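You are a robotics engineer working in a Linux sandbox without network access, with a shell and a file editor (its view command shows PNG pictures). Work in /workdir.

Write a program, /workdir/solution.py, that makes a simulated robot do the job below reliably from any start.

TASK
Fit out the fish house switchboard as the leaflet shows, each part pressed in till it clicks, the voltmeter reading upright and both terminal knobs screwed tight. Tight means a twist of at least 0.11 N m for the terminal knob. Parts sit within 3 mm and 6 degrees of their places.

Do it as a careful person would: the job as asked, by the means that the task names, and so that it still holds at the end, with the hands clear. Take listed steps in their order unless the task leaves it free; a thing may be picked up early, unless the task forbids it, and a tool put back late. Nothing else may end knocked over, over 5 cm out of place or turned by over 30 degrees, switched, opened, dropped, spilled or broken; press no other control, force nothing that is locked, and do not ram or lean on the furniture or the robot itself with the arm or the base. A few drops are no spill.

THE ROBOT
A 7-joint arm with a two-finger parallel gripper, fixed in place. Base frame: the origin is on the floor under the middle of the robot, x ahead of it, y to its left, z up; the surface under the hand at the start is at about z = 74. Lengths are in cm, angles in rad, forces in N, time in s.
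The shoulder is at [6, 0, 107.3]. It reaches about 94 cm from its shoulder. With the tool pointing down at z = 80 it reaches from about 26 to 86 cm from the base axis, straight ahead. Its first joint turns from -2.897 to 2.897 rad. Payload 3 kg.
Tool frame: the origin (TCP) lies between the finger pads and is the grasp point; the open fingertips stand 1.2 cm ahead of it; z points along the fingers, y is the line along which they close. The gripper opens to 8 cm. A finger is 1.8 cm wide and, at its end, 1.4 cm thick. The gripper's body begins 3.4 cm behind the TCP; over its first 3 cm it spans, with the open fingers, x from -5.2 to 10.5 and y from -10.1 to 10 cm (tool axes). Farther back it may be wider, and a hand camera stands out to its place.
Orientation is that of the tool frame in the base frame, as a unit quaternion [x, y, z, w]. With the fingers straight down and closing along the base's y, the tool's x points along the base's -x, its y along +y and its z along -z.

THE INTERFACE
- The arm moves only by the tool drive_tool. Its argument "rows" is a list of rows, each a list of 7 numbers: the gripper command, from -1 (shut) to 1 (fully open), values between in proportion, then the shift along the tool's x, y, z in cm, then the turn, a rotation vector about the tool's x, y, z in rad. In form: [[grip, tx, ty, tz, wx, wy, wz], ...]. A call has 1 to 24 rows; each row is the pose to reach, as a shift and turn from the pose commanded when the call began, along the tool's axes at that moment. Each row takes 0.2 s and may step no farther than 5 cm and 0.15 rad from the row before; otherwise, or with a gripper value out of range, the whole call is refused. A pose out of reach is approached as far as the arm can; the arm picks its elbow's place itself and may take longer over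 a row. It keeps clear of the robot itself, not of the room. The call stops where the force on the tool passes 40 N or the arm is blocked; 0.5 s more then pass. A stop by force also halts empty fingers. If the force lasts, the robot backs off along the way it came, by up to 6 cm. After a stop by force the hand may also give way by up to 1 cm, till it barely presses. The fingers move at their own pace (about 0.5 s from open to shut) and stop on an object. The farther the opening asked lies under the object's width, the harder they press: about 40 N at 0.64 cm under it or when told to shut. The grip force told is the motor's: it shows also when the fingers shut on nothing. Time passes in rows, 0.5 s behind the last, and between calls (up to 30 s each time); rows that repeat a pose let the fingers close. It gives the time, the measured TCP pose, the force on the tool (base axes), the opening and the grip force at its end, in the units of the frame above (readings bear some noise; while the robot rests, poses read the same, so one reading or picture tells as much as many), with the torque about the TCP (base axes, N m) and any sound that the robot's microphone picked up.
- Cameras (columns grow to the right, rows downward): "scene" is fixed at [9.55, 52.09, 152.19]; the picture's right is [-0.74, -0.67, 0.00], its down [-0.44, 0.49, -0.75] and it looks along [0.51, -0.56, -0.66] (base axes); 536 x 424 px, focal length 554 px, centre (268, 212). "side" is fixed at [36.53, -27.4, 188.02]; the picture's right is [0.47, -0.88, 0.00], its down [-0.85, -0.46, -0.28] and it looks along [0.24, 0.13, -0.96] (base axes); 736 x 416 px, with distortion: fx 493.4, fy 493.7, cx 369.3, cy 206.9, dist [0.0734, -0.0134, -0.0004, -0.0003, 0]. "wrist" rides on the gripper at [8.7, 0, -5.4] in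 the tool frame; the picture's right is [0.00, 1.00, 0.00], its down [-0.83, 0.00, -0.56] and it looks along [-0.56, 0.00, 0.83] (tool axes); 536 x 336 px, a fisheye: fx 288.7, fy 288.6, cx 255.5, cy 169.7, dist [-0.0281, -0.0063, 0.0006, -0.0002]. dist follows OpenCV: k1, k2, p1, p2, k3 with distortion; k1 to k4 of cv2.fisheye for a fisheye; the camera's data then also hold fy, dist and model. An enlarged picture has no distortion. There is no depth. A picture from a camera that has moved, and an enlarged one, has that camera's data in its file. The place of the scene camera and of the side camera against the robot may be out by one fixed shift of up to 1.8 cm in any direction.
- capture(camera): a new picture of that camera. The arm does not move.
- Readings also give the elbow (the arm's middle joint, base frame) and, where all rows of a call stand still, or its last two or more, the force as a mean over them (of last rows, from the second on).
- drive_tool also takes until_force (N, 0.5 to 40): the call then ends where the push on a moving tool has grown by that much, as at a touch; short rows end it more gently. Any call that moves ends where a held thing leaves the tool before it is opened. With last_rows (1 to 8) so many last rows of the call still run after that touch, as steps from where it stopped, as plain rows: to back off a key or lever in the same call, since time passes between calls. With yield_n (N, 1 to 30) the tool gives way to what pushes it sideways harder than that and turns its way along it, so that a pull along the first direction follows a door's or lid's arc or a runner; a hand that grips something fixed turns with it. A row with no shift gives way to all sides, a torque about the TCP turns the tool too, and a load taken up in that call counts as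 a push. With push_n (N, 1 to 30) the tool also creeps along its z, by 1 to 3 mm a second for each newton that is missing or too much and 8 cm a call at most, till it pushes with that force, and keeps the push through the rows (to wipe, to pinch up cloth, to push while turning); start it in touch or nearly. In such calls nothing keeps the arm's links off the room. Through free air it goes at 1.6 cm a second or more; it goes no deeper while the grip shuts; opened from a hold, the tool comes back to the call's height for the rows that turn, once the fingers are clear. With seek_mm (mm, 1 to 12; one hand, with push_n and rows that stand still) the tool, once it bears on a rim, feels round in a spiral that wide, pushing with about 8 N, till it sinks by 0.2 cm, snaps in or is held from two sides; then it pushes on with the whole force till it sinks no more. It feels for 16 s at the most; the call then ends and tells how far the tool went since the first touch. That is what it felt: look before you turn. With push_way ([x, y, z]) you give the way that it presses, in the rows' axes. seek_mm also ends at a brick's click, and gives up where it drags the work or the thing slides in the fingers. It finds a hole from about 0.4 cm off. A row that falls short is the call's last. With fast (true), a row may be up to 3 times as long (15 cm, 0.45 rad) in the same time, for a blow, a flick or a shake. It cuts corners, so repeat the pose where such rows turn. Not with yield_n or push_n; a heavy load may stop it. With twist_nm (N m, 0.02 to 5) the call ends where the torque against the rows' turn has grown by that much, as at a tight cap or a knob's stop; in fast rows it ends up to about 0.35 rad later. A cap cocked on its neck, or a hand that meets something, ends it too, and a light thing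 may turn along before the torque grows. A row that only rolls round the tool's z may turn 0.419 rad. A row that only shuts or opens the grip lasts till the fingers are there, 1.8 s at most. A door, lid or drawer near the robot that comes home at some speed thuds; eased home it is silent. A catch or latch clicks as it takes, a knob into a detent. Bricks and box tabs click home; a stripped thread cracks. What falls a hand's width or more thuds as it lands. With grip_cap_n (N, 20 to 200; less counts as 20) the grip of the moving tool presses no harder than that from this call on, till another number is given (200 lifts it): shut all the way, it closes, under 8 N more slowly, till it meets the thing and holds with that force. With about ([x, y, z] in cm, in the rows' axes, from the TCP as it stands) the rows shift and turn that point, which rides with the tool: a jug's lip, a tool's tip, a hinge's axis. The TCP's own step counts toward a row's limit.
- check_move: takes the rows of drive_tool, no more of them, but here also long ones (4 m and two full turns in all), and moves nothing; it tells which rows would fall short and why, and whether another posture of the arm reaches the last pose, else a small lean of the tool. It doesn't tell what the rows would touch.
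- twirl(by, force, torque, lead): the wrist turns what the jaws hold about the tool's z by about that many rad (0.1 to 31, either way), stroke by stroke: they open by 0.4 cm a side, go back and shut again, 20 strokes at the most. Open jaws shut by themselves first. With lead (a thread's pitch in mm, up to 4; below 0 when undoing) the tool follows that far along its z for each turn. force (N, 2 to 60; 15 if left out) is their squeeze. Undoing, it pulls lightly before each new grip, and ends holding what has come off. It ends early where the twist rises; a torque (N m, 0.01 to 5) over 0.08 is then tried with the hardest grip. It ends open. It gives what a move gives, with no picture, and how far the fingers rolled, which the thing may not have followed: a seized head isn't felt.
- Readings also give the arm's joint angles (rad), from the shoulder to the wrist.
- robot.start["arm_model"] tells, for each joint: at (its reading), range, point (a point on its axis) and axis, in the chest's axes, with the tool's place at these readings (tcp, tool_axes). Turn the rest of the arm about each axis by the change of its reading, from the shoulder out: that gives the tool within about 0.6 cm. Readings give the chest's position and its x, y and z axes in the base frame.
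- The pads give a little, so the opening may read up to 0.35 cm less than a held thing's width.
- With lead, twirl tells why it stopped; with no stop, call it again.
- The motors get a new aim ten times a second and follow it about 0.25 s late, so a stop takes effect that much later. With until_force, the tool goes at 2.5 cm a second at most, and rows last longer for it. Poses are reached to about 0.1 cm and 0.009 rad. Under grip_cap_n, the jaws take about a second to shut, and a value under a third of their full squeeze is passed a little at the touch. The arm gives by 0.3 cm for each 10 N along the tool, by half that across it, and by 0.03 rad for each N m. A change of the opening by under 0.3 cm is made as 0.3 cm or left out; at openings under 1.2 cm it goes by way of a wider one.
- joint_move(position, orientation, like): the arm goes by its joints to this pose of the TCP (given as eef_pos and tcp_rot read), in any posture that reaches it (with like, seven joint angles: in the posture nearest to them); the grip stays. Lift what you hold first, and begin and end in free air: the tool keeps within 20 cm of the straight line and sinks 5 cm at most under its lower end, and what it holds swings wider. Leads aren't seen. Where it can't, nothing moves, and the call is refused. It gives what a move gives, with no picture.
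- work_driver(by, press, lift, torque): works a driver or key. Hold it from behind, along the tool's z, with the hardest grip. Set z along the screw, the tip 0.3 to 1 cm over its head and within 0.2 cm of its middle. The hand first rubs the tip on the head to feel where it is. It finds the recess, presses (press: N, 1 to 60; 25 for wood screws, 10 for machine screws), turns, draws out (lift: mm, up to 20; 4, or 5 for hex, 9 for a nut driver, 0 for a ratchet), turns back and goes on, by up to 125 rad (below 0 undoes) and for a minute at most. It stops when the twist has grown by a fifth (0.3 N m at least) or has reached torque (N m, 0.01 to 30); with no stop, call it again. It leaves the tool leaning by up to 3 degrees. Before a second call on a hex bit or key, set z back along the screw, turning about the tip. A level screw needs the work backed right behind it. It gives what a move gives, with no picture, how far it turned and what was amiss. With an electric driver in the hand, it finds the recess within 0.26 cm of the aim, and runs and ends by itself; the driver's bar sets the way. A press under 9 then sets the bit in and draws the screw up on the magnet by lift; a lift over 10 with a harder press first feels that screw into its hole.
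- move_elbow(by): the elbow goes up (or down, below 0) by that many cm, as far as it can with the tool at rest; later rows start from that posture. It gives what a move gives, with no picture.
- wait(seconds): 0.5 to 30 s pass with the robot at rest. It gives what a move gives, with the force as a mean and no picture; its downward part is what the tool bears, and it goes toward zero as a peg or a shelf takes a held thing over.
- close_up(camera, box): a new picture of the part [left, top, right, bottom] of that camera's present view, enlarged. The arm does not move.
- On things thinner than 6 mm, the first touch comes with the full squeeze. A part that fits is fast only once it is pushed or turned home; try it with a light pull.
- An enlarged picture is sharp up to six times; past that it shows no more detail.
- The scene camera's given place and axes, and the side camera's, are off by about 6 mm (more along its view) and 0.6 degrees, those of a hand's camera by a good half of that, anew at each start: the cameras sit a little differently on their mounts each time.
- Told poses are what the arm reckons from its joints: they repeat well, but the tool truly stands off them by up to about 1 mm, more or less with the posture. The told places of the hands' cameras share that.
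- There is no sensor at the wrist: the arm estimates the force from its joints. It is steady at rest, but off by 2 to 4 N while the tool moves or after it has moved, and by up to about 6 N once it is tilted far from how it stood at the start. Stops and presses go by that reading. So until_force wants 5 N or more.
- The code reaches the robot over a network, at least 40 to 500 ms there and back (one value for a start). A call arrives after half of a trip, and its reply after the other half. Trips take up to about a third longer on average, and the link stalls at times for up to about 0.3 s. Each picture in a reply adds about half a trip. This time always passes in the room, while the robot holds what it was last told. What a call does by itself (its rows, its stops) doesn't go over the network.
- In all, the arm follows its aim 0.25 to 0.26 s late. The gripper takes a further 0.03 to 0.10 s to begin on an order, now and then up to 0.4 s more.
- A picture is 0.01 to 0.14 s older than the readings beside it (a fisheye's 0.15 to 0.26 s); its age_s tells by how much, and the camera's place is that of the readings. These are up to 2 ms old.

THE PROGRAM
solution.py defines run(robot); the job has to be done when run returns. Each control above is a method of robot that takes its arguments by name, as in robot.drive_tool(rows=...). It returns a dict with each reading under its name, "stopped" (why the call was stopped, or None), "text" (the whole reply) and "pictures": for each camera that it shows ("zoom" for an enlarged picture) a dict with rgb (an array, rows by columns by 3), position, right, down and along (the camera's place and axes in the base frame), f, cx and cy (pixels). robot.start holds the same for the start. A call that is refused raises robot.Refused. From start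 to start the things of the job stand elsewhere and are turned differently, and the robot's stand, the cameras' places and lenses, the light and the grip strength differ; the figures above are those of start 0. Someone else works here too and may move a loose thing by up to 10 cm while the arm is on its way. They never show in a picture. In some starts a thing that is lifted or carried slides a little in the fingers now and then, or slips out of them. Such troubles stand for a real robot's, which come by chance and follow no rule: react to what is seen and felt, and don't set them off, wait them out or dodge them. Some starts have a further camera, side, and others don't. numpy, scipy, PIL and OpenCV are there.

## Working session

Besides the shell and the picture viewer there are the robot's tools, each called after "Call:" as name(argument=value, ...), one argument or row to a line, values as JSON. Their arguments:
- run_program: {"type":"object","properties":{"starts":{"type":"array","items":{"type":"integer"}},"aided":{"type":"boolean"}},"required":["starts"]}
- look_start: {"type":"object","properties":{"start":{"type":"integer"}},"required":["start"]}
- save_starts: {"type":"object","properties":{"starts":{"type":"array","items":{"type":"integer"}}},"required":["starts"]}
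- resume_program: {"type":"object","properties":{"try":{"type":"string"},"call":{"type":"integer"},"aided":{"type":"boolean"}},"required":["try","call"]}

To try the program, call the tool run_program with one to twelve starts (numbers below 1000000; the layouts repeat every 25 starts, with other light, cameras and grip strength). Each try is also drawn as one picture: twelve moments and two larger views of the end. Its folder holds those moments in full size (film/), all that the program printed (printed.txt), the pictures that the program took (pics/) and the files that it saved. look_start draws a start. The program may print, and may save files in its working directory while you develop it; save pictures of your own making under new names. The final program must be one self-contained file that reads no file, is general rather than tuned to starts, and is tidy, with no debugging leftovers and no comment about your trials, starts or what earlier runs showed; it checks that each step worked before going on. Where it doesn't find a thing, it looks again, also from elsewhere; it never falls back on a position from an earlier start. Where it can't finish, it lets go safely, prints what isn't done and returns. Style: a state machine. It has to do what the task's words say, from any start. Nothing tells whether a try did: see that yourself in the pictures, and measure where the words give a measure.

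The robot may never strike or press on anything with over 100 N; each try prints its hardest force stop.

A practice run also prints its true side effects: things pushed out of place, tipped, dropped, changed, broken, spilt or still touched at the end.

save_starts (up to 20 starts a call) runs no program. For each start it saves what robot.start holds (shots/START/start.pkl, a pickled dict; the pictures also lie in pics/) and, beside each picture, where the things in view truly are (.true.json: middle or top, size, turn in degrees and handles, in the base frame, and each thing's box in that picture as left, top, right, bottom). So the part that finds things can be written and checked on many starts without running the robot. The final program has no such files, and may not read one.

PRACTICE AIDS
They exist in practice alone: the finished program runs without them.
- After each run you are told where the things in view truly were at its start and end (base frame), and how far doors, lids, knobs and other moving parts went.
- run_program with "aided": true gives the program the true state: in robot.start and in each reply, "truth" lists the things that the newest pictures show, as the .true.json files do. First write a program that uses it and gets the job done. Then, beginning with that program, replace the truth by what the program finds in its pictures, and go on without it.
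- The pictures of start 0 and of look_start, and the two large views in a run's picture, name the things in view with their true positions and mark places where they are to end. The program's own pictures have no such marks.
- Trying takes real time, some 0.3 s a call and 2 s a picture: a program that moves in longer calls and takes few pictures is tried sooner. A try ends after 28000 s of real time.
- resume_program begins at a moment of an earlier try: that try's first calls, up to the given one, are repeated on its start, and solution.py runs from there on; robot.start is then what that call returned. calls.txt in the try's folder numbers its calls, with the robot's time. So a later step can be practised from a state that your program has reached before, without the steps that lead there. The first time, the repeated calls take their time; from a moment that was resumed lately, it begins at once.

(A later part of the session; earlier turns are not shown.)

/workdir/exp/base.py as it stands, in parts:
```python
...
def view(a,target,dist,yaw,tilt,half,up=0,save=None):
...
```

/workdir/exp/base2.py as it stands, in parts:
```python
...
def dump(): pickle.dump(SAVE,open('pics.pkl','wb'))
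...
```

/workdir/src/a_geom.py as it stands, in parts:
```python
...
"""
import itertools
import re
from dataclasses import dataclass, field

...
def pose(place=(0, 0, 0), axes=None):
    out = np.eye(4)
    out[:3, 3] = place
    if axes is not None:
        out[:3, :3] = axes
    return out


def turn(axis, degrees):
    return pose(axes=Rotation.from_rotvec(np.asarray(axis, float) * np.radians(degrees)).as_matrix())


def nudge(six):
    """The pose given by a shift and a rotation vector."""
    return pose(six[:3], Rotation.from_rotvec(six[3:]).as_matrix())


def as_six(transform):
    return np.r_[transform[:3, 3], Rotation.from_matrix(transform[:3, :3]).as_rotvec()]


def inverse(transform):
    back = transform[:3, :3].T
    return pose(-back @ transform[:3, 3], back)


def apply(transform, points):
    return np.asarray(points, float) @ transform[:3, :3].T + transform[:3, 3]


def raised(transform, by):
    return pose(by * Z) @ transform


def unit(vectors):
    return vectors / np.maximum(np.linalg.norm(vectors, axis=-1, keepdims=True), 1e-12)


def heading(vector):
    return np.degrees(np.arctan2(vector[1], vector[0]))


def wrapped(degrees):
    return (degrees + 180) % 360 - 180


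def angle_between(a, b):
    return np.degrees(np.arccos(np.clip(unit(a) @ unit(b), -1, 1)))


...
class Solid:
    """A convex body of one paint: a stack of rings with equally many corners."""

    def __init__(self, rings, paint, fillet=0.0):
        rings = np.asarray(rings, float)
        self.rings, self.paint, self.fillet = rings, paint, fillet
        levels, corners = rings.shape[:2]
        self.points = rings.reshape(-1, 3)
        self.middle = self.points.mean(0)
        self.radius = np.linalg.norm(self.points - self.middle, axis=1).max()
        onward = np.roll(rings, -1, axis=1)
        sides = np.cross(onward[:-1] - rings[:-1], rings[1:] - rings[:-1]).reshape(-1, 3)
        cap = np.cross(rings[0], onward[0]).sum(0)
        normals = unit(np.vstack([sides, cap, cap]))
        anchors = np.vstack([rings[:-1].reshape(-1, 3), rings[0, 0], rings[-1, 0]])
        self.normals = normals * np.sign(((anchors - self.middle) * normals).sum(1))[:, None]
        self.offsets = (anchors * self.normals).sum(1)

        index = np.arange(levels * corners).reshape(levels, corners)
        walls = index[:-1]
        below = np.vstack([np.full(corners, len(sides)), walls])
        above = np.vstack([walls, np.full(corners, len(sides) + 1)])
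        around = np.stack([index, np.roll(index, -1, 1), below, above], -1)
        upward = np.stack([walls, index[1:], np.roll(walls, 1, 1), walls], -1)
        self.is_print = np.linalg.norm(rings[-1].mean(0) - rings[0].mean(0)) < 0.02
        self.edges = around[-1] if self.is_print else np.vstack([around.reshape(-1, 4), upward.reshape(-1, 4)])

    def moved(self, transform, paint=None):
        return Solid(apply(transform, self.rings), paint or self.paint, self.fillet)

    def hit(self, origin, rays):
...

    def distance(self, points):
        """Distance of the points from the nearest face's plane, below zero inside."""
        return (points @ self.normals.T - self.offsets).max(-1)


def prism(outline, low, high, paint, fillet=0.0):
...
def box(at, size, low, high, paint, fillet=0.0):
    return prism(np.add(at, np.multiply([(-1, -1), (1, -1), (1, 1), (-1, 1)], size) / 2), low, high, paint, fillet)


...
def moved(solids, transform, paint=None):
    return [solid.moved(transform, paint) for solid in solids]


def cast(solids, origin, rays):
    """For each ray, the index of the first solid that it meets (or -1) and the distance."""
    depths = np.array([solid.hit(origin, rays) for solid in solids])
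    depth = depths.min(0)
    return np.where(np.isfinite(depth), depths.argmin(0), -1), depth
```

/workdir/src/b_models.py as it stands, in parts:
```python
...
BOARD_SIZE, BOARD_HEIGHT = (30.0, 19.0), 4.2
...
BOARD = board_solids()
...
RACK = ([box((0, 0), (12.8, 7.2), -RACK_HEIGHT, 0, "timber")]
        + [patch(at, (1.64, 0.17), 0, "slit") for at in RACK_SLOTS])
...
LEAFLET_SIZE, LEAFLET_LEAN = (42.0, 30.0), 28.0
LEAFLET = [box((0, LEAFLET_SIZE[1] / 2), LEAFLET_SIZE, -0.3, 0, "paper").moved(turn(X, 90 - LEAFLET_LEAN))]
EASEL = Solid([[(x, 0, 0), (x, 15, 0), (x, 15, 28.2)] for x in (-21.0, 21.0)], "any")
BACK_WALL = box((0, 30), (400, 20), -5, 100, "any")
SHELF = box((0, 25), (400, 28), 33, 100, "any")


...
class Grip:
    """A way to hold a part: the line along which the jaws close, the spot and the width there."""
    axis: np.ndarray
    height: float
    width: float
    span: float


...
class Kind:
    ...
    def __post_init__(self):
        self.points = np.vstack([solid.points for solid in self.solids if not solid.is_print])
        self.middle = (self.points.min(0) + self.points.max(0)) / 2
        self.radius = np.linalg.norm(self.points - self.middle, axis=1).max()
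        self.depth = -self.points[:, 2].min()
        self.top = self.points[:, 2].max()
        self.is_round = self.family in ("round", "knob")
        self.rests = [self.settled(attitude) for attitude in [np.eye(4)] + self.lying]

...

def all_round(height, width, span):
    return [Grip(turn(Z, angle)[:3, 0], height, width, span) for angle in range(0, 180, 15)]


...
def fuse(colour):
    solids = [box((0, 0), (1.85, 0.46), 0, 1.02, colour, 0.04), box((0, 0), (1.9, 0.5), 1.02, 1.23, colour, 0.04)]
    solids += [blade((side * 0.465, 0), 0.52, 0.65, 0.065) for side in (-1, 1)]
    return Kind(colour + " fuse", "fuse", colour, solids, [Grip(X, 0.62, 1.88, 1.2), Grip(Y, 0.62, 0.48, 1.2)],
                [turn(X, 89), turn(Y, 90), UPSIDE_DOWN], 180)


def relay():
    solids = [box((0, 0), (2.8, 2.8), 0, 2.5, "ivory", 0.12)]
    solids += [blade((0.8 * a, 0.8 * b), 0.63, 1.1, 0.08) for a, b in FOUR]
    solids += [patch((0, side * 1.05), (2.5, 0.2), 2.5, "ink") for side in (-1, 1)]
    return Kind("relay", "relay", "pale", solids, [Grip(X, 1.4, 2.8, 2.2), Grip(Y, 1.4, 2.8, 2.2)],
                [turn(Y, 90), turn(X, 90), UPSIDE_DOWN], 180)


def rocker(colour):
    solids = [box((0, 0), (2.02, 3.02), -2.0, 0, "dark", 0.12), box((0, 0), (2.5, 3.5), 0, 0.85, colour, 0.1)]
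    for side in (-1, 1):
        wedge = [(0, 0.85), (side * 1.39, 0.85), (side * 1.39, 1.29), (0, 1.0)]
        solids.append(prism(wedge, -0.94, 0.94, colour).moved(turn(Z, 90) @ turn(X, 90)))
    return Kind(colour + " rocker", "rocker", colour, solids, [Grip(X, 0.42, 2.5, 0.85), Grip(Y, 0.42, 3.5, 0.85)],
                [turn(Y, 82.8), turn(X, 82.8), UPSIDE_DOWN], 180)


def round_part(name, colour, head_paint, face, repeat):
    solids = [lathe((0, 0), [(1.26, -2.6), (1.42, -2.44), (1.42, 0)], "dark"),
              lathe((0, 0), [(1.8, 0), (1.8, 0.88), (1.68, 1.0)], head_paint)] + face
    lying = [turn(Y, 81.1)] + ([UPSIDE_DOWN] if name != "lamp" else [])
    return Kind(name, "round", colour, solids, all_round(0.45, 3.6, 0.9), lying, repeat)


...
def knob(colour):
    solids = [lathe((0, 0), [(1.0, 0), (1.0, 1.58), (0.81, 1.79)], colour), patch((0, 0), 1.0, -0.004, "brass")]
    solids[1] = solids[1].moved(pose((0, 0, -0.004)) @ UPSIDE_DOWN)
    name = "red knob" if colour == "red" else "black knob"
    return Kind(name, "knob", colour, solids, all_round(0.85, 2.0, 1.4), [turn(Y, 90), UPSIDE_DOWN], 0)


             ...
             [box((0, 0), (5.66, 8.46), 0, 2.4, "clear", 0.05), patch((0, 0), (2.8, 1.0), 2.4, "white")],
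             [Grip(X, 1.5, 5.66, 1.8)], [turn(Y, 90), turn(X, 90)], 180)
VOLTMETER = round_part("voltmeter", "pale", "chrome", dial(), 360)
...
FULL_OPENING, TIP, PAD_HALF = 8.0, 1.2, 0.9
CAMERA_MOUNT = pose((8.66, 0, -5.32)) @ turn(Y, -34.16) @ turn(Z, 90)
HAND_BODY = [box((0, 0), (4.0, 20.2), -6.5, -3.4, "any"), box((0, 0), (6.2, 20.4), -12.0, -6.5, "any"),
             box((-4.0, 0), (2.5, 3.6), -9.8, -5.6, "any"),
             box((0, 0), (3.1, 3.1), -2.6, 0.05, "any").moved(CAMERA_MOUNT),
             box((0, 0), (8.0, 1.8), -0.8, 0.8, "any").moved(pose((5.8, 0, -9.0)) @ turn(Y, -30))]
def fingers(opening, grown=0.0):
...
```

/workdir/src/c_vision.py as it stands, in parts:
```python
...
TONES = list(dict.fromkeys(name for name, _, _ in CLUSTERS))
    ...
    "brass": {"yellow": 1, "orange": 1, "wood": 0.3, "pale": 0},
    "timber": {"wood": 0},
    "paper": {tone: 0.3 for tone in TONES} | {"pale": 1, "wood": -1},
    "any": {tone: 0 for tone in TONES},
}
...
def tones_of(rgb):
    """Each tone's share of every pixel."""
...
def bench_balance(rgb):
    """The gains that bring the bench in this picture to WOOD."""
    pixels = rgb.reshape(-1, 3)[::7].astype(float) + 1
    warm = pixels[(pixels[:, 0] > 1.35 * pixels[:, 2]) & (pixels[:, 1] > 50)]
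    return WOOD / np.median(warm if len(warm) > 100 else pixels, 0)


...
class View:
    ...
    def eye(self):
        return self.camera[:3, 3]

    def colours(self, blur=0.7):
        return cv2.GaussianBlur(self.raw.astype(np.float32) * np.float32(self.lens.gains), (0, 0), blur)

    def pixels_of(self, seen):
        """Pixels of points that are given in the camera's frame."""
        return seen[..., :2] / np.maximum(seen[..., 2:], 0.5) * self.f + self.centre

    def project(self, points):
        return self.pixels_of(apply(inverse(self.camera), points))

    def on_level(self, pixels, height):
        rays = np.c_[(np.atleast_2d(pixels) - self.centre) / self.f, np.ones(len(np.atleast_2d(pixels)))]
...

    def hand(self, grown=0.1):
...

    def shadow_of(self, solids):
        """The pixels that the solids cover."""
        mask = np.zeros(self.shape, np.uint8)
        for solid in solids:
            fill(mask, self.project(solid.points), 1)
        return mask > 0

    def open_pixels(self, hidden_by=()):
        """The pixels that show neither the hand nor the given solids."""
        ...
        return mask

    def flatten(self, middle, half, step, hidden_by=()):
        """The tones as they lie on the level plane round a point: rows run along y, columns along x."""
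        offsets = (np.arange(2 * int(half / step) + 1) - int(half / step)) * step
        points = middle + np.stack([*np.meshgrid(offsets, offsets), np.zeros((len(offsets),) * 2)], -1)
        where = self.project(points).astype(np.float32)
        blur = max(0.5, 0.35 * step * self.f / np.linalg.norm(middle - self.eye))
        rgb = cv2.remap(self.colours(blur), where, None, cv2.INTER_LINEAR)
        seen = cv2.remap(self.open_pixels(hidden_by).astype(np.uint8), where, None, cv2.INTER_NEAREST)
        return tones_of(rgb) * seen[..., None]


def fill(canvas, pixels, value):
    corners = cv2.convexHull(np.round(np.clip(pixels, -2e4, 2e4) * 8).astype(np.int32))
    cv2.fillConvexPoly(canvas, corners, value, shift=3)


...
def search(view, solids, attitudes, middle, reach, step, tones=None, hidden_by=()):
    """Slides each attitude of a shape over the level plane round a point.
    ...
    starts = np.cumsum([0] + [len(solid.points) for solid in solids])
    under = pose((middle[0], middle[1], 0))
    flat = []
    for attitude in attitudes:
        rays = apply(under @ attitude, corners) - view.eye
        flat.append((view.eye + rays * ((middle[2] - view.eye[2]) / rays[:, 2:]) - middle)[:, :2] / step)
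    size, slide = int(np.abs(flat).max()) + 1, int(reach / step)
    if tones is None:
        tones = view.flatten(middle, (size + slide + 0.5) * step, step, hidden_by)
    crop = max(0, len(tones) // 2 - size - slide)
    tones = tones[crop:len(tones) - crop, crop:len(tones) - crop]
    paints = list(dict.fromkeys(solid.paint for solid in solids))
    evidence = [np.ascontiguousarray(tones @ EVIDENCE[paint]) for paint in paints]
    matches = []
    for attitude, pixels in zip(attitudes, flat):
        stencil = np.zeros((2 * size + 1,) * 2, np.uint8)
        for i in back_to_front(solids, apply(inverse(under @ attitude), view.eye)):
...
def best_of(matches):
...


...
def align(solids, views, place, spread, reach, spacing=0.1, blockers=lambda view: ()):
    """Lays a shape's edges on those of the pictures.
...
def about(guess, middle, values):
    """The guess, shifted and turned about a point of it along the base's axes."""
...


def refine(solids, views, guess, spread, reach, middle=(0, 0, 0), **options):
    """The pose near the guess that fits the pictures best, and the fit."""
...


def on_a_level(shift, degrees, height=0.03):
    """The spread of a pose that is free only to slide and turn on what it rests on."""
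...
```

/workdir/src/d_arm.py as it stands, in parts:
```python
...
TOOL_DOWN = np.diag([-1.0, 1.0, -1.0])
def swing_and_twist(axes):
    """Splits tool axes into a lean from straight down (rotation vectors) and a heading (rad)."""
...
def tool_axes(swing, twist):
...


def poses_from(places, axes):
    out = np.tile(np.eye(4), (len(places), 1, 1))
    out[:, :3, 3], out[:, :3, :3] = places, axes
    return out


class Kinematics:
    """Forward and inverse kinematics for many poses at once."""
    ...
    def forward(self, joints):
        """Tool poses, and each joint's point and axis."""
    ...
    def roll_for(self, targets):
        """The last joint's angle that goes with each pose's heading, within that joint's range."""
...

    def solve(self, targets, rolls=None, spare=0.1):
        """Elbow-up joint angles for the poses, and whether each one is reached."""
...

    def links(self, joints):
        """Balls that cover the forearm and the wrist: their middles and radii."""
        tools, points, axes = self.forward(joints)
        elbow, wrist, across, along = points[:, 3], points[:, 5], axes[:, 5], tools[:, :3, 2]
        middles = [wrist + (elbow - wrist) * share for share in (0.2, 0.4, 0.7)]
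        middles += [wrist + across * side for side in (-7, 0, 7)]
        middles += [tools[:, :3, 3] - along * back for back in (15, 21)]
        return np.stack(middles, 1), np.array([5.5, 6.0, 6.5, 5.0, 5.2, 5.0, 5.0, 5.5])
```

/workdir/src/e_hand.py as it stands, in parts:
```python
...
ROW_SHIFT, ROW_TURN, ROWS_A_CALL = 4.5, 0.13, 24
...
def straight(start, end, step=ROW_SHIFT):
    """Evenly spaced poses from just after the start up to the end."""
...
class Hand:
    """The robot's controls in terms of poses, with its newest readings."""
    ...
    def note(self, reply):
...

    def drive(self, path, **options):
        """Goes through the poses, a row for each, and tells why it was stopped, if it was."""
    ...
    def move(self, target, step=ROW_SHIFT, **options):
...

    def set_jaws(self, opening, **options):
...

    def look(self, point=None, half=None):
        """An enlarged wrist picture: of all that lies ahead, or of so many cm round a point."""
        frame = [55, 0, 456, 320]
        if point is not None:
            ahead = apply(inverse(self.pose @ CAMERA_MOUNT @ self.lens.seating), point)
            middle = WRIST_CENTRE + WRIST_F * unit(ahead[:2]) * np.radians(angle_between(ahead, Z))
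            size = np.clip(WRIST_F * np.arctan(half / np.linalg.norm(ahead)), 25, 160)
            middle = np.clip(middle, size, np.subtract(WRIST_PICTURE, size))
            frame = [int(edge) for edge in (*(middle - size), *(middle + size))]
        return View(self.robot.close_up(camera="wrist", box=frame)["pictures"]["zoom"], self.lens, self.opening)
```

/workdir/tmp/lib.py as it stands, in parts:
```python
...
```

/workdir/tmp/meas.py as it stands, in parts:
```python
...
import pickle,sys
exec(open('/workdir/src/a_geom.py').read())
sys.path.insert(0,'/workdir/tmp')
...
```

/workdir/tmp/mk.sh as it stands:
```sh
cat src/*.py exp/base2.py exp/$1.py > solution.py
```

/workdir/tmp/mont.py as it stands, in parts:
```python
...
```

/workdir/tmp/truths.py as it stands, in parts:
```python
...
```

View /workdir/tmp/a.png

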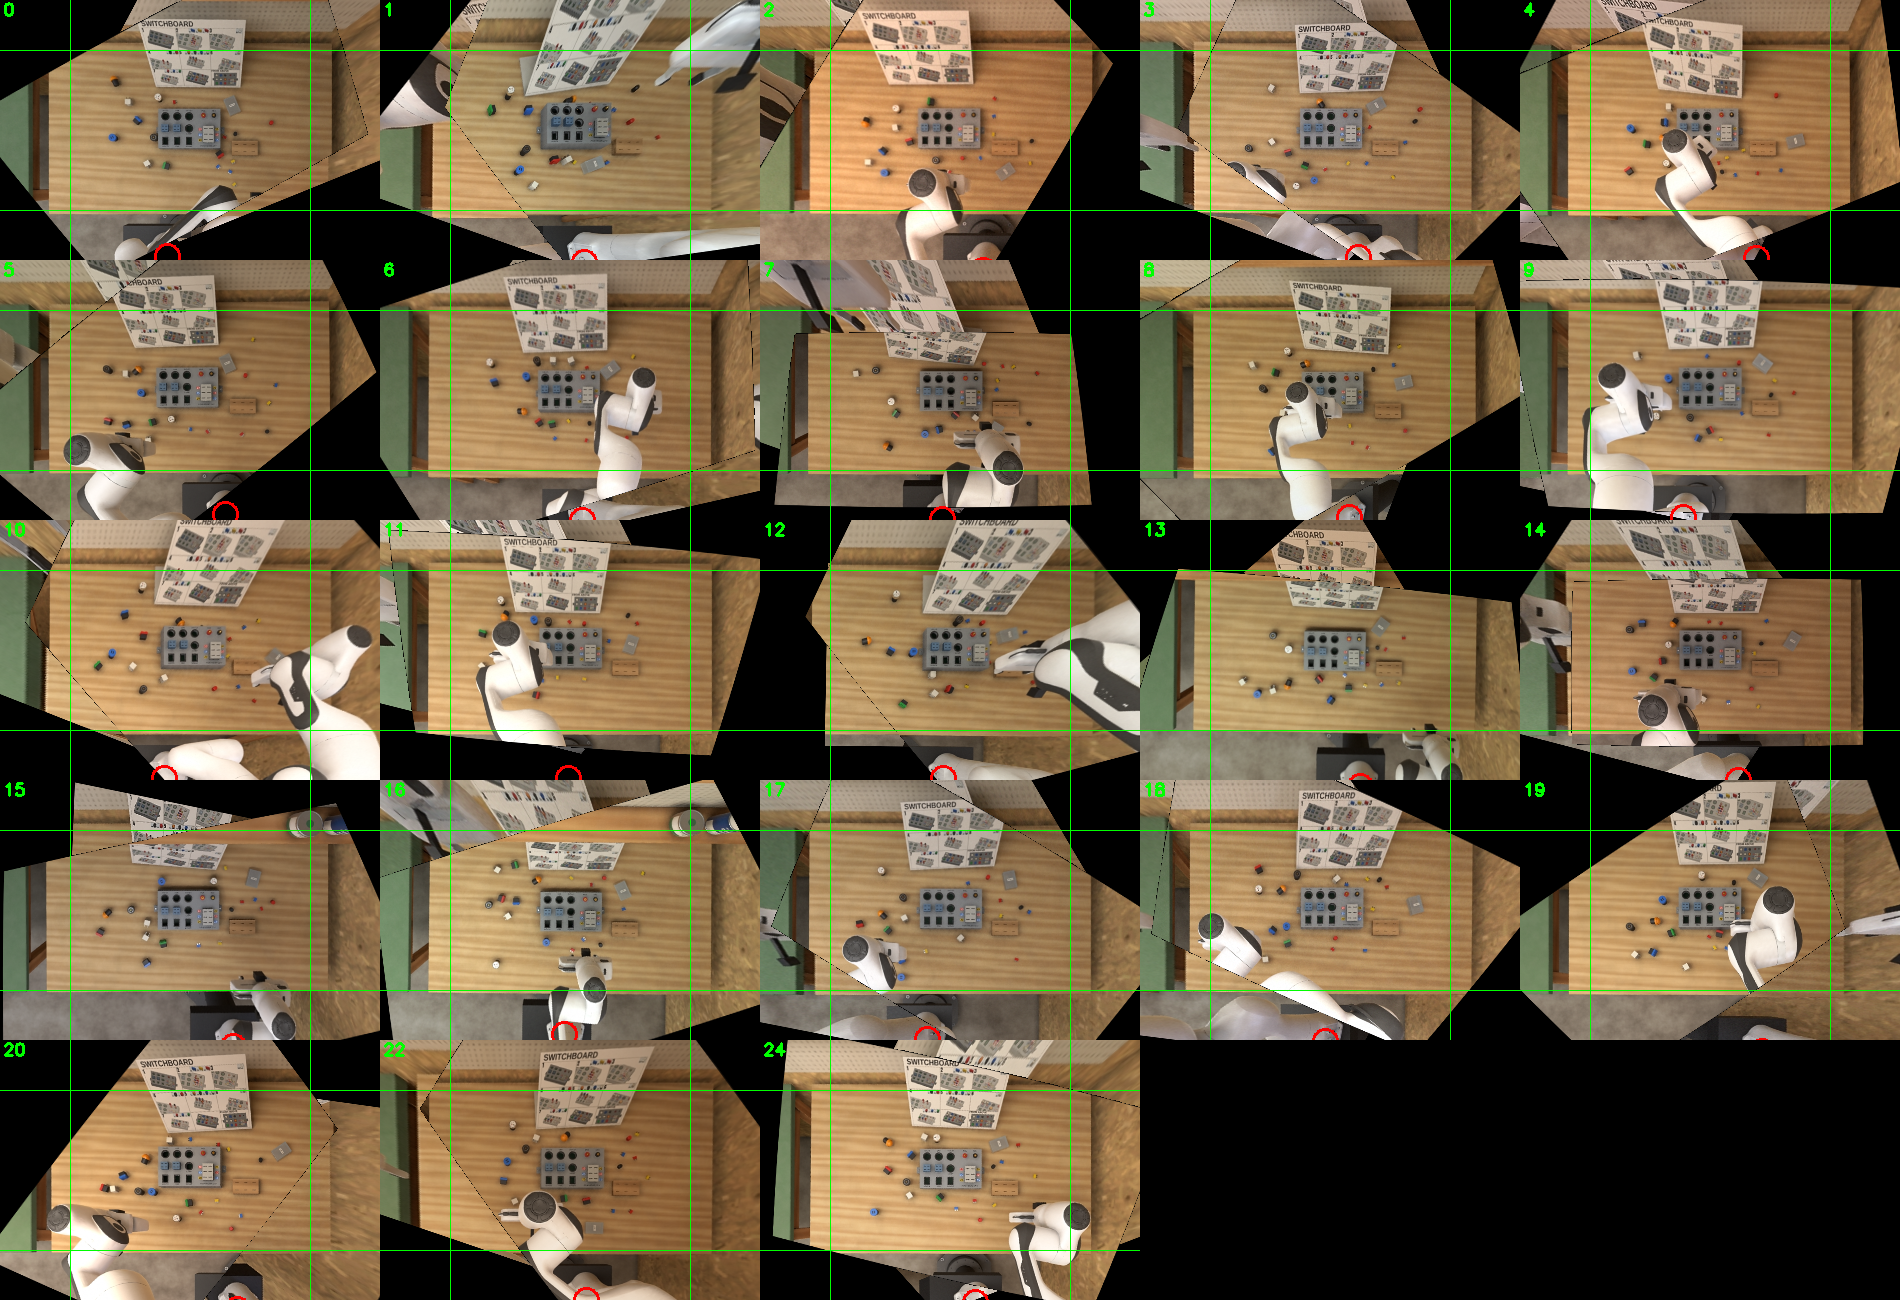

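```bash
cd /workdir
python3 - <<'EOF'
s=open('src/a_geom.py').read()
s=s.replace('''    def __init__(self, rings, paint, fillet=0.0):
        rings = np.asarray(rings, float)
        self.rings, self.paint, self.fillet = rings, paint, fillet''','''    def __init__(self, rings, paint, fillet=0.0, axes=np.eye(3)):
        rings = np.asarray(rings, float)
        self.rings, self.paint, self.fillet, self.axes = rings, paint, fillet, axes''')
s=s.replace('''        return Solid(apply(transform, self.rings), paint or self.paint, self.fillet)
''','''        out = copy.copy(self)
        out.paint, out.axes = paint or self.paint, transform[:3, :3] @ self.axes
        out.points, out.middle = apply(transform, self.points), apply(transform, self.middle)
        out.normals = self.normals @ transform[:3, :3].T
        out.offsets = self.offsets + out.normals @ transform[:3, 3]
        return out
''')
s=s.replace('''    def __init__(self, rings, paint, fillet=0.0, axes=np.eye(3)):
        rings = np.asarray(rings, float)
        self.rings, self.paint, self.fillet, self.axes = rings, paint, fillet, axes''','''    def __init__(self, rings, paint, fillet=0.0):
        rings = np.asarray(rings, float)
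        self.paint, self.fillet, self.axes = paint, fillet, np.eye(3)''')
s=s.replace("import itertools\nimport re\n","import copy\nimport itertools\n")
s=s.replace('''
    def distance(self, points):
        """Distance of the points from the nearest face's plane, below zero inside."""
        return (points @ self.normals.T - self.offsets).max(-1)
''','')
s=s.rstrip()+'''


FAR = 3.0


class Blocks:
    """The boxes round some solids, for telling how near other boxes come to them."""

    def __init__(self, solids, grown=0.0):
        solids = [solid for solid in solids if not solid.is_print]
        low, high = (np.array([end(solid.points @ solid.axes, 0) for solid in solids]) for end in (np.min, np.max))
        self.axes, self.middles = np.array([solid.axes for solid in solids]), (low + high) / 2
        self.halves = (high - low) / 2 + grown
        self.poses = poses_from((self.axes @ self.middles[:, :, None])[:, :, 0], self.axes)

    def gaps(self, poses, halves):
        """For each row of boxes, a lower bound of its distance from the nearest block, FAR at the most."""
        count, each = poses.shape[:2]
        poses, halves = poses.reshape(-1, 4, 4), np.broadcast_to(halves, (count, each, 3)).reshape(-1, 3)
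        offsets = (poses[:, :3, 3] @ np.hstack(self.axes)).reshape(len(poses), -1, 3) - self.middles
        near = (np.abs(offsets) - self.halves).max(2) < np.linalg.norm(halves, axis=1)[:, None] + FAR
        theirs, mine = np.nonzero(near)
        own = poses[theirs, :3, :3].transpose(0, 2, 1) @ self.axes[mine]
        ways = unit(np.concatenate([np.broadcast_to(np.eye(3), own.shape), own]
                                   + [np.cross(axis, own) + 1e-6 * axis for axis in np.eye(3)], 1))
        apart = (np.abs(ways @ offsets[theirs, mine, :, None]) - np.abs(ways) @ self.halves[mine, :, None]
                 - np.abs(ways @ own.transpose(0, 2, 1)) @ halves[theirs, :, None])
        gaps = np.full(count, FAR)
        np.minimum.at(gaps, theirs // each, apart.max((1, 2)))
        return gaps

    def gaps_to(self, others, frames):
        """The same for other blocks, carried in each of the frames."""
        return self.gaps(frames[:, None] @ others.poses, others.halves)

    def lowest(self, frames):
        """The height of the lowest corner, with the blocks carried in each of the frames."""
        ups = (frames[:, None] @ self.poses)[:, :, 2]
        return (ups[:, :, 3] - (np.abs(ups[:, :, :3]) * self.halves).sum(2)).min(1)


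'''
s=s.replace('''def turn(axis, degrees):''','''def poses_from(places, axes):
    out = np.tile(np.eye(4), (len(places), 1, 1))
    out[:, :3, 3], out[:, :3, :3] = places, axes
    return out


def turn(axis, degrees):''')
open('src/a_geom.py','w').write(s)
s=open('src/d_arm.py').read()
s=s.replace('''def poses_from(places, axes):
    out = np.tile(np.eye(4), (len(places), 1, 1))
    out[:, :3, 3], out[:, :3, :3] = places, axes
    return out


''','''def leaning(place, facing, tilt):
    """A tool pose whose camera lies on the side of that heading, and whose fingers are swung that way by the tilt."""
    return pose(place) @ turn(Z, facing + 180) @ pose(axes=TOOL_DOWN) @ turn(Y, tilt)


''')
open('src/d_arm.py','w').write(s.rstrip()+'\n\n\n')
for f in ('b_models','c_vision','e_hand'):
    s=open(f'src/{f}.py').read(); open(f'src/{f}.py','w').write(s.rstrip()+'\n\n\n')
EOF
cat > tmp/t4.py <<'EOF'
exec(open('/workdir/tmp/lib.py').read())
d=pickle.load(open('shots/0/start.pkl','rb')); K=Kinematics(d); print(K.low,K.high)
B=pose((63.959,-11.956,78.196))@turn(Z,-90)
W=Blocks(moved(RACK,B@pose((27,-9,-2.4))))
# pose at which the hand was stalled in the last try
T=leaning((44.01,-32.27,75.76),54.6-90+180,50)
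print(T[:3,2]); 
for s in HAND_BODY: print(W.gaps_to(Blocks([s]),T[None]),Blocks([s]).lowest(T[None]))
q,ok=K.solve(T); print(q,ok)
for r in (20,25,30,35,40,50,60,70,75,78,80,82,84,86,88):
    row=''
    for facing in (0,90,180):
        Ts=np.array([leaning((6+r,0,75.6),facing,t) for t in range(-50,60,10)]); q,ok=K.solve(Ts); row+=''.join('#' if o else '.' for o in ok)+'   '
    print(r,row)
EOF
python3 tmp/t4.py
```

```text
[-2.86 -1.73 -2.86  0.1  -2.86 -0.58 -3.65] [2.86 1.73 2.86 3.04 2.86 3.12 2.08]
[-0.62  0.44 -0.64]
[1.93] [76.41]
[1.77] [77.56]
[-0.28] [75.34]
[3.] [85.34]
[3.] [83.87]
[[-0.68  0.89 -0.    1.58 -0.05  1.54 -0.04]] [ True]
20 ###..#.....   #..#......#   .....#..###   
25 ####.......   #..#..#####   .......####   
30 #####......   ####..#####   ......#####   
35 #######....   ###########   ....#######   
40 #######....   ###########   ....#######   
50 ########...   ###########   ...########   
60 #########..   ###########   ..#########   
70 ...#######.   ###########   .#######...   
75 ....######.   ###########   .######....   
78 .....######   .#########.   ######.....   
80 ......#####   ...........   #####......   
82 ......#####   ...........   #####......   
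84 .......####   ...........   ####.......   
86 ........###   ...........   ###........   
88 .........##   ...........   ##.........   
```

```bash
cd /workdir; python3 - <<'EOF'
s=open('src/b_models.py').read()
s=s.replace('''EASEL = Solid([[(x, 0, 0), (x, 15, 0), (x, 15, 28.2)] for x in (-21.0, 21.0)], "any")
BACK_WALL = box((0, 30), (400, 20), -5, 100, "any")
SHELF = box((0, 25), (400, 28), 33, 100, "any")
''','''LEAFLET_FOOT = ([box((0, 6), (LEAFLET_SIZE[0], 12), -0.3, 0, "paper").moved(turn(X, 90 - LEAFLET_LEAN))]
                + [box((0, -1.5), (LEAFLET_SIZE[0] + 6, 3), -0.1, 0, "bench")]
                + [box((side * 22.5, 3), (3, 6), -0.1, 0, "bench") for side in (-1, 1)])
EASEL = [box((0, (y + 15) / 2), (LEAFLET_SIZE[0], 15 - y), 0, 1.88 * y, "any") for y in (3, 6, 9, 12)]

# The board is screwed to the middle of its bench. The walls and the shelf keep to these bounds round it.
BENCH_HALF = (68.0, 40.0)
WALLS = [box((0, 60), (400, 40), -80, 100, "any"), box((88, 0), (40, 400), -80, 100, "any"),
         box((0, 51), (400, 40), 31, 100, "any")]
''')
s=s.replace('''    height: float
    width: float
    span: float
''','''    height: float
    width: float
''')
s=s.replace('''def all_round(height, width, span):
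    return [Grip(turn(Z, angle)[:3, 0], height, width, span) for angle in range(0, 180, 15)]''','''def all_round(height, width):
    return [Grip(turn(Z, angle)[:3, 0], height, width) for angle in range(0, 180, 15)]''')
s=s.replace("[Grip(X, 0.62, 1.88, 1.2), Grip(Y, 0.62, 0.48, 1.2)]","[Grip(X, 0.92, 1.88), Grip(Y, 0.55, 0.48)]")
s=s.replace("[Grip(X, 1.4, 2.8, 2.2), Grip(Y, 1.4, 2.8, 2.2)]","[Grip(X, 1.3, 2.8), Grip(Y, 1.3, 2.8)]")
s=s.replace("[Grip(X, 0.42, 2.5, 0.85), Grip(Y, 0.42, 3.5, 0.85)]","[Grip(X, 0.5, 2.5), Grip(Y, 0.5, 3.5)]")
s=s.replace("all_round(0.45, 3.6, 0.9)","all_round(0.5, 3.6)").replace("all_round(0.85, 2.0, 1.4)","all_round(0.85, 2.0)").replace("[Grip(X, 1.5, 5.66, 1.8)]","[Grip(X, 1.35, 5.66)]")
s=s.replace('''        self.is_round = self.family''','''        self.hull = [box(self.middle[:2], np.ptp(self.points, axis=0)[:2], -self.depth, self.top, "any")]
        self.is_round = self.family''')
s=s.replace('''             box((-4.0, 0), (2.5, 3.6), -9.8, -5.6, "any"),''','''             box((-4.0, 0), (2.5, 3.6), -9.8, -5.6, "any"), box((0, 0), (9.0, 9.0), -26.0, -12.0, "any"),''')
open('src/b_models.py','w').write(s)

s=open('src/d_arm.py').read()
a=s.index('    def links(self')
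s=s[:a]+'''    def links(self, joints):
        """Boxes that cover the forearm and the wrist: their poses and half sizes."""
        _, points, axes = self.forward(joints)
        elbow, wrist, across = points[:, 3], points[:, 5], axes[:, 5]
        level = unit(np.cross(across, Z + 1e-3 * X))
        forearm = unit(elbow - wrist)
        beside = unit(np.cross(forearm, across))
        poses = [poses_from(wrist, np.stack([across, level, np.cross(across, level)], 2)),
                 poses_from((elbow + wrist) / 2, np.stack([np.cross(beside, forearm), beside, forearm], 2))]
        return np.stack(poses, 1), np.array([(12.0, 5.2, 5.4), (9.0, 6.5, 17.0)])


'''
open('src/d_arm.py','w').write(s)

s=open('src/c_vision.py').read()
s=s.replace('''    "timber": {"wood": 0},
''','''    "timber": {"wood": 0},
    "bench": {tone: 0 for tone in TONES} | {"wood": 1, "pale": -1},
''')
a=s.index('    def flatten(self'); b=s.index('def fill(')
s=s[:a]+'''    def flatten(self, middle, half, step, hidden_by=()):
        """The colours as they lie on the level plane round a point (rows along y), and where they show."""
        offsets = (np.arange(2 * int(half / step) + 1) - int(half / step)) * step
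        points = middle + np.stack([*np.meshgrid(offsets, offsets), np.zeros((len(offsets),) * 2)], -1)
        where = self.project(points).astype(np.float32)
        blur = max(0.5, 0.35 * step * self.f / np.linalg.norm(middle - self.eye))
        rgb = cv2.remap(self.colours(blur), where, None, cv2.INTER_LINEAR)
        return rgb, cv2.remap(self.open_pixels(hidden_by).astype(np.uint8), where, None, cv2.INTER_NEAREST)

    def flat_tones(self, middle, half, step, hidden_by=()):
        rgb, shown = self.flatten(middle, half, step, hidden_by)
        return tones_of(rgb) * shown[..., None]


'''+s[b:]
s=s.replace("tones = view.flatten(middle, (size","tones = view.flat_tones(middle, (size")
s=s.replace('''    def pixels_of(self, seen):''','''    def pixels_of(self, seen):''')
s=s.replace('''        for solid in solids:
            fill(mask, self.project(solid.points), 1)''','''        for solid in solids:
            if not solid.is_print:
                fill(mask, self.project(solid.points), 1)''')
open('src/c_vision.py','w').write(s)

s=open('src/e_hand.py').read()
s=s.replace('''    def look(self, point''','''    def feel_down(self, lowest, step, push=3.0):
        """Sinks in short steps, down to a height at the most, and tells whether something bears the hand."""
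        free = self.force[2]
        while self.aim[2, 3] > lowest + 0.01:
            stopped = self.move(raised(self.aim, -min(step, self.aim[2, 3] - lowest)))
            if stopped or (self.force[2] - free > push and self.pose[2, 3] - self.aim[2, 3] > 0.08):
                return True
        return False

    def swing_to(self, target, joints):
        """Goes by the joints, in a posture like the given one."""
        self.note(self.robot.joint_move(position=target[:3, 3].tolist(), like=joints.tolist(),
                                        orientation=Rotation.from_matrix(target[:3, :3]).as_quat().tolist()))
        self.aim = self.pose if self.reply["stopped"] else target

    def look(self, point''')
open('src/e_hand.py','w').write(s)
EOF
cat > src/f_room.py <<'EOF'
# ---------------------------------------------------------------- the room

@dataclass(eq=False)
class Part:
    kind: Kind
    pose: np.ndarray

    @property
    def middle(self):
        return apply(self.pose, self.kind.middle)

    @property
    def slant(self):
        return angle_between(self.pose[:3, 2], Z)

    @property
    def hull(self):
        return moved(self.kind.hull, self.pose)


@dataclass
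class Room:
    """What is known of the bench and of all that is on it."""
    board: np.ndarray
    leaflet: np.ndarray = None
    rack: np.ndarray = None
    loose: list = field(default_factory=list)
    fitted: list = field(default_factory=list)

    @property
    def bench(self):
        return self.board[2, 3] - BOARD_HEIGHT

    def on_bench(self, x, y, height=0.0):
        return apply(self.board, (x, y, height - BOARD_HEIGHT))

    def fixtures(self):
        """All that stays where it is. Till the leaflet is found, it is taken to stand right behind the board."""
        leaflet = self.board @ pose((0, 12, -BOARD_HEIGHT)) if self.leaflet is None else self.leaflet
        solids = moved(BOARD, self.board) + moved(LEAFLET + EASEL, leaflet)
        solids += [] if self.rack is None else moved(RACK, self.rack)
        return solids + [solid for part in self.fitted for solid in part.hull]

    def obstacles(self, without=(), also=()):
        loose = [solid for part in self.loose if part not in without for solid in part.hull]
        return Blocks(self.fixtures() + moved(WALLS, self.board) + loose + list(also))


# ---------------------------------------------------------------- ways through the room

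BODY_BLOCKS, FINGER_BLOCKS = Blocks(HAND_BODY, 0.1), Blocks(fingers(0))
ROLL_SPARE, NEAREST, OVER_PARTS = 0.3, 27.0, 5.2


class Pilot:
    """Finds poses and paths in which the arm keeps clear of the room."""

    def __init__(self, hand, room):
        self.hand, self.arm, self.room = hand, hand.arm, room

    def hand_gaps(self, tools, openings, world):
        boxes = np.tile(FINGER_BLOCKS.poses, (len(tools), 1, 1, 1))
        boxes[:, :, 1, 3] += np.sign(boxes[:, :, 1, 3]) * np.reshape(openings, (-1, 1)) / 2
        return np.min([world.gaps(tools[:, None] @ boxes, FINGER_BLOCKS.halves), world.gaps_to(BODY_BLOCKS, tools),
                       BODY_BLOCKS.lowest(tools) - self.room.bench], 0)

    def arm_fits(self, tools, world, rolls=None):
        """Whether the arm reaches each pose, with its links clear of the room."""
        joints, reached = self.arm.solve(tools, rolls)
        if rolls is None:
            reached &= (joints[:, 6] > self.arm.low[6] + ROLL_SPARE) & (joints[:, 6] < self.arm.high[6] - ROLL_SPARE)
        links, halves = self.arm.links(joints)
        return reached & (world.gaps(links, halves) > 0.8) & (links[:, 0, 2, 3] - halves[0, 2] > self.room.bench + 1)

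    def present_roll(self):
        roll = self.arm.roll_for(self.hand.aim[None])[0]
        return roll + 2 * np.pi * np.round((self.hand.joints[6] - roll) / (2 * np.pi))

    def crossing(self, start, goal, bulge):
        """Poses from the start to the goal, bowed to one side, and the last joint's angle in each."""
        ends = np.array([start, goal])
        chord = goal[:3, 3] - start[:3, 3]
        bearings, rolls = self.arm.bearing(ends[:, :3, 3]), [self.present_roll(), self.arm.roll_for(goal[None])[0]]
        leans = Rotation.from_rotvec(np.outer(-bearings, Z)).apply(swing_and_twist(ends[:, :3, :3])[0])
        for count in (*range(1, 12), *range(12, 200, 3)):
            shares = np.linspace(0, 1, count + 1)[:, None]
            places = start[:3, 3] + shares * chord + bulge * np.sin(np.pi * shares) * unit(np.cross(Z, chord))
            bearing, roll = self.arm.bearing(places), np.linspace(*rolls, count + 1)
            swing = Rotation.from_rotvec(np.outer(bearing, Z)).apply(leans[0] + shares * (leans[1] - leans[0]))
            axes = tool_axes(swing, bearing - roll)
            turns = Rotation.from_matrix(axes[1:] @ axes[:-1].transpose(0, 2, 1)).magnitude()
            if turns.max() <= ROW_TURN and np.linalg.norm(np.diff(places, axis=0), axis=1).max() <= ROW_SHIFT:
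                break
        return poses_from(places, axes)[1:], roll[1:]

    def route(self, goal, world, load=None, shunned=None):
        """A short clear path to the goal: up, across and down. The load also keeps out of the shunned blocks."""
        start, opening = self.hand.aim, self.hand.opening
        distance = np.linalg.norm((goal - start)[:2, 3])
        ways = [(lift, bulge) for lift in (0, 2, 4, 7, 11, 16, 23) for bulge in (0, 6, -6, 12, -12, 20, -20, 30, -30)
                if abs(bulge) < distance + 1e-3]
        for margin in (1.2, 0.3):
            for lift, bulge in sorted(ways, key=lambda way: way[0] + 0.3 * abs(way[1])):
                top = min(start[2, 3], goal[2, 3]) + lift
                up, over = (raised(end, max(0, top - end[2, 3])) for end in (start, goal))
                across, rolls = self.crossing(up, over, bulge)
                gaps = np.minimum(self.hand_gaps(across, opening, world), FINGER_BLOCKS.lowest(across) - self.room.bench)
                if load is not None:
                    gaps = np.min([gaps, world.gaps_to(load, across), load.lowest(across) - self.room.bench], 0)
                if load is not None and shunned is not None and margin > 1:
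                    gaps = np.minimum(gaps, shunned.gaps_to(load, across) + margin)
                if gaps.min() >= margin and self.arm_fits(across, world, rolls).all():
                    return ((straight(start, up) if top > start[2, 3] else []) + list(across)
                            + (straight(over, goal) if top > goal[2, 3] else []))
        return None

    def efforts(self, tools, start=None):
        """How much of a journey it is to each pose, roughly in seconds."""
        roll = self.present_roll() if start is None else self.arm.roll_for(start[None])[0]
        start = self.hand.aim if start is None else start
        return (np.abs(self.arm.roll_for(tools) - roll) * 1.5 + np.arccos(np.clip(tools[:, :3, 2] @ start[:3, 2], -1, 1))
                + np.linalg.norm(tools[:, :3, 3] - start[:3, 3], axis=1) / 22)

    def viewpoints(self, target, distance, facing=None):
        """Poses from which the camera looks down on a point, the handiest first."""
        tools, costs = [], []
        for side, tilt in itertools.product(range(0, 360, 30), (0, 24, 45)):
            tool = leaning((0, 0, 0), side + heading(target - self.arm.shoulder), tilt)
            camera = tool @ CAMERA_MOUNT @ turn(X, 10)
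            eye = target - distance * camera[:3, 2]
            blocked = cast(self.room.fixtures(), eye, camera[None, :3, 2])[1][0] < distance - 2
            tools.append(pose(eye - camera[:3, 3]) @ tool)
            costs.append(abs(tilt - 24) / 15 + 20 * blocked + (0 if facing is None else abs(wrapped(side - facing)) / 3))
        tools, world = np.array(tools), self.room.obstacles()
        good = (self.hand_gaps(tools, FULL_OPENING, world) > 2) & self.arm_fits(tools, world)
        order = np.argsort(costs + self.efforts(tools))
        return list(tools[order[good[order]]])


EOF
cat > exp/e9.py <<'EOF'
import time
def find_board(view,bench=74):
    middle=view.on_level(view.centre-(0,0.1*view.f),bench+BOARD_HEIGHT)[0]
    solids=[s for s in BOARD if s.radius>1]
    m=best_of(search(view,solids,[pose((0,0,middle[2]))@turn(Z,a) for a in range(0,360,6)],middle,36,0.6))
    T,f=refine(BOARD,[view],m.pose,on_a_level(1,5,.5),1.0,spacing=0.3); return T,f,m
def run(robot):
    h=Hand(robot); D={'views':[]}
    def keep(name,v): D['views'].append((name,v.raw,v.f,v.centre,v.told,v.opening)); return v
    for az in (0,-45,45):
        T=pose((6,0,0))@turn(Z,az)@leaning((37,0,106),180,10)
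        h.swing_to(T,h.arm.solve(T)[0][0])
        v=keep('first',h.look()); h.lens.gains=bench_balance(v.raw)
        t=time.process_time(); B,f,m=find_board(v); print('board',B[:3,3],round(heading(B[:3,0]),1),round(m.share,2),round(f.support,2),round(f.length),'%.1fs'%(time.process_time()-t))
        if f.support>.55: break
    room=Room(B); P=Pilot(h,room)
    def go(tools):
        for T in tools[:4]:
            path=P.route(T,room.obstacles())
            if path is not None:
                r=h.drive(path+[T])
                if r: print('STOP',r)
                return
        print('no route',len(tools))
    views=[]
    for facing in (180,90,0):
        go(P.viewpoints(B[:3,3],27,facing)); views.append(keep('cal',h.look(B[:3,3],19)))
    def calibrate(reach,height):
        seating=h.lens.seating; board=room.board
        f=align(BOARD,views,lambda x,v:inverse(v.told@seating@nudge(x[:6]))@about(board,(0,0,0),x[6:]),[.6]*3+[.012]*3+on_a_level(1,3,height),reach,spacing=.25)
        h.lens.seating=seating@nudge(f.values[:6]); room.board=about(board,(0,0,0),f.values[6:])
        print('cal',as_six(h.lens.seating)*[1,1,1,57,57,57],room.board[:3,3],round(heading(room.board[:3,0]),2),round(f.support,2))
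    calibrate(1.2,.5)
    h.lens.gains=np.median([bench_balance(v.raw) for v in views],0)
    spot=apply(room.board,(4,-7,0)); h.set_jaws(0)
    T=min([leaning(spot+(TIP+2.5)*Z,a,0) for a in range(0,360,90)],key=lambda t:P.efforts(t[None])[0]+9*(not P.arm_fits(t[None],room.obstacles())[0]))
    go([T]); h.move(raised(T,-1.9)); ok=h.feel_down(spot[2]+TIP-1,.3); z=h.pose[2,3]-TIP; print('touch',ok,round(z,3),h.force)
    h.move(T); h.set_jaws(8)
    room.board=raised(room.board,z-room.board[2,3]); calibrate(.4,.003)
    for x,y in ((0,-20),(-33,-20),(-33,10),(0,8),(33,10),(33,-20)):
        go(P.viewpoints(room.on_bench(x,y),36)); v=keep('survey',h.look())
        for t in TRUTH(robot,room,x,y): keep('part',h.look(t,4.5))
    D['board']=room.board; D['seating']=h.lens.seating; D['gains']=h.lens.gains
    pickle.dump(D,open('survey.pkl','wb'))
def TRUTH(robot,room,x,y): return []
EOF
sh tmp/mk.sh e9
```

```text
(no output)
```

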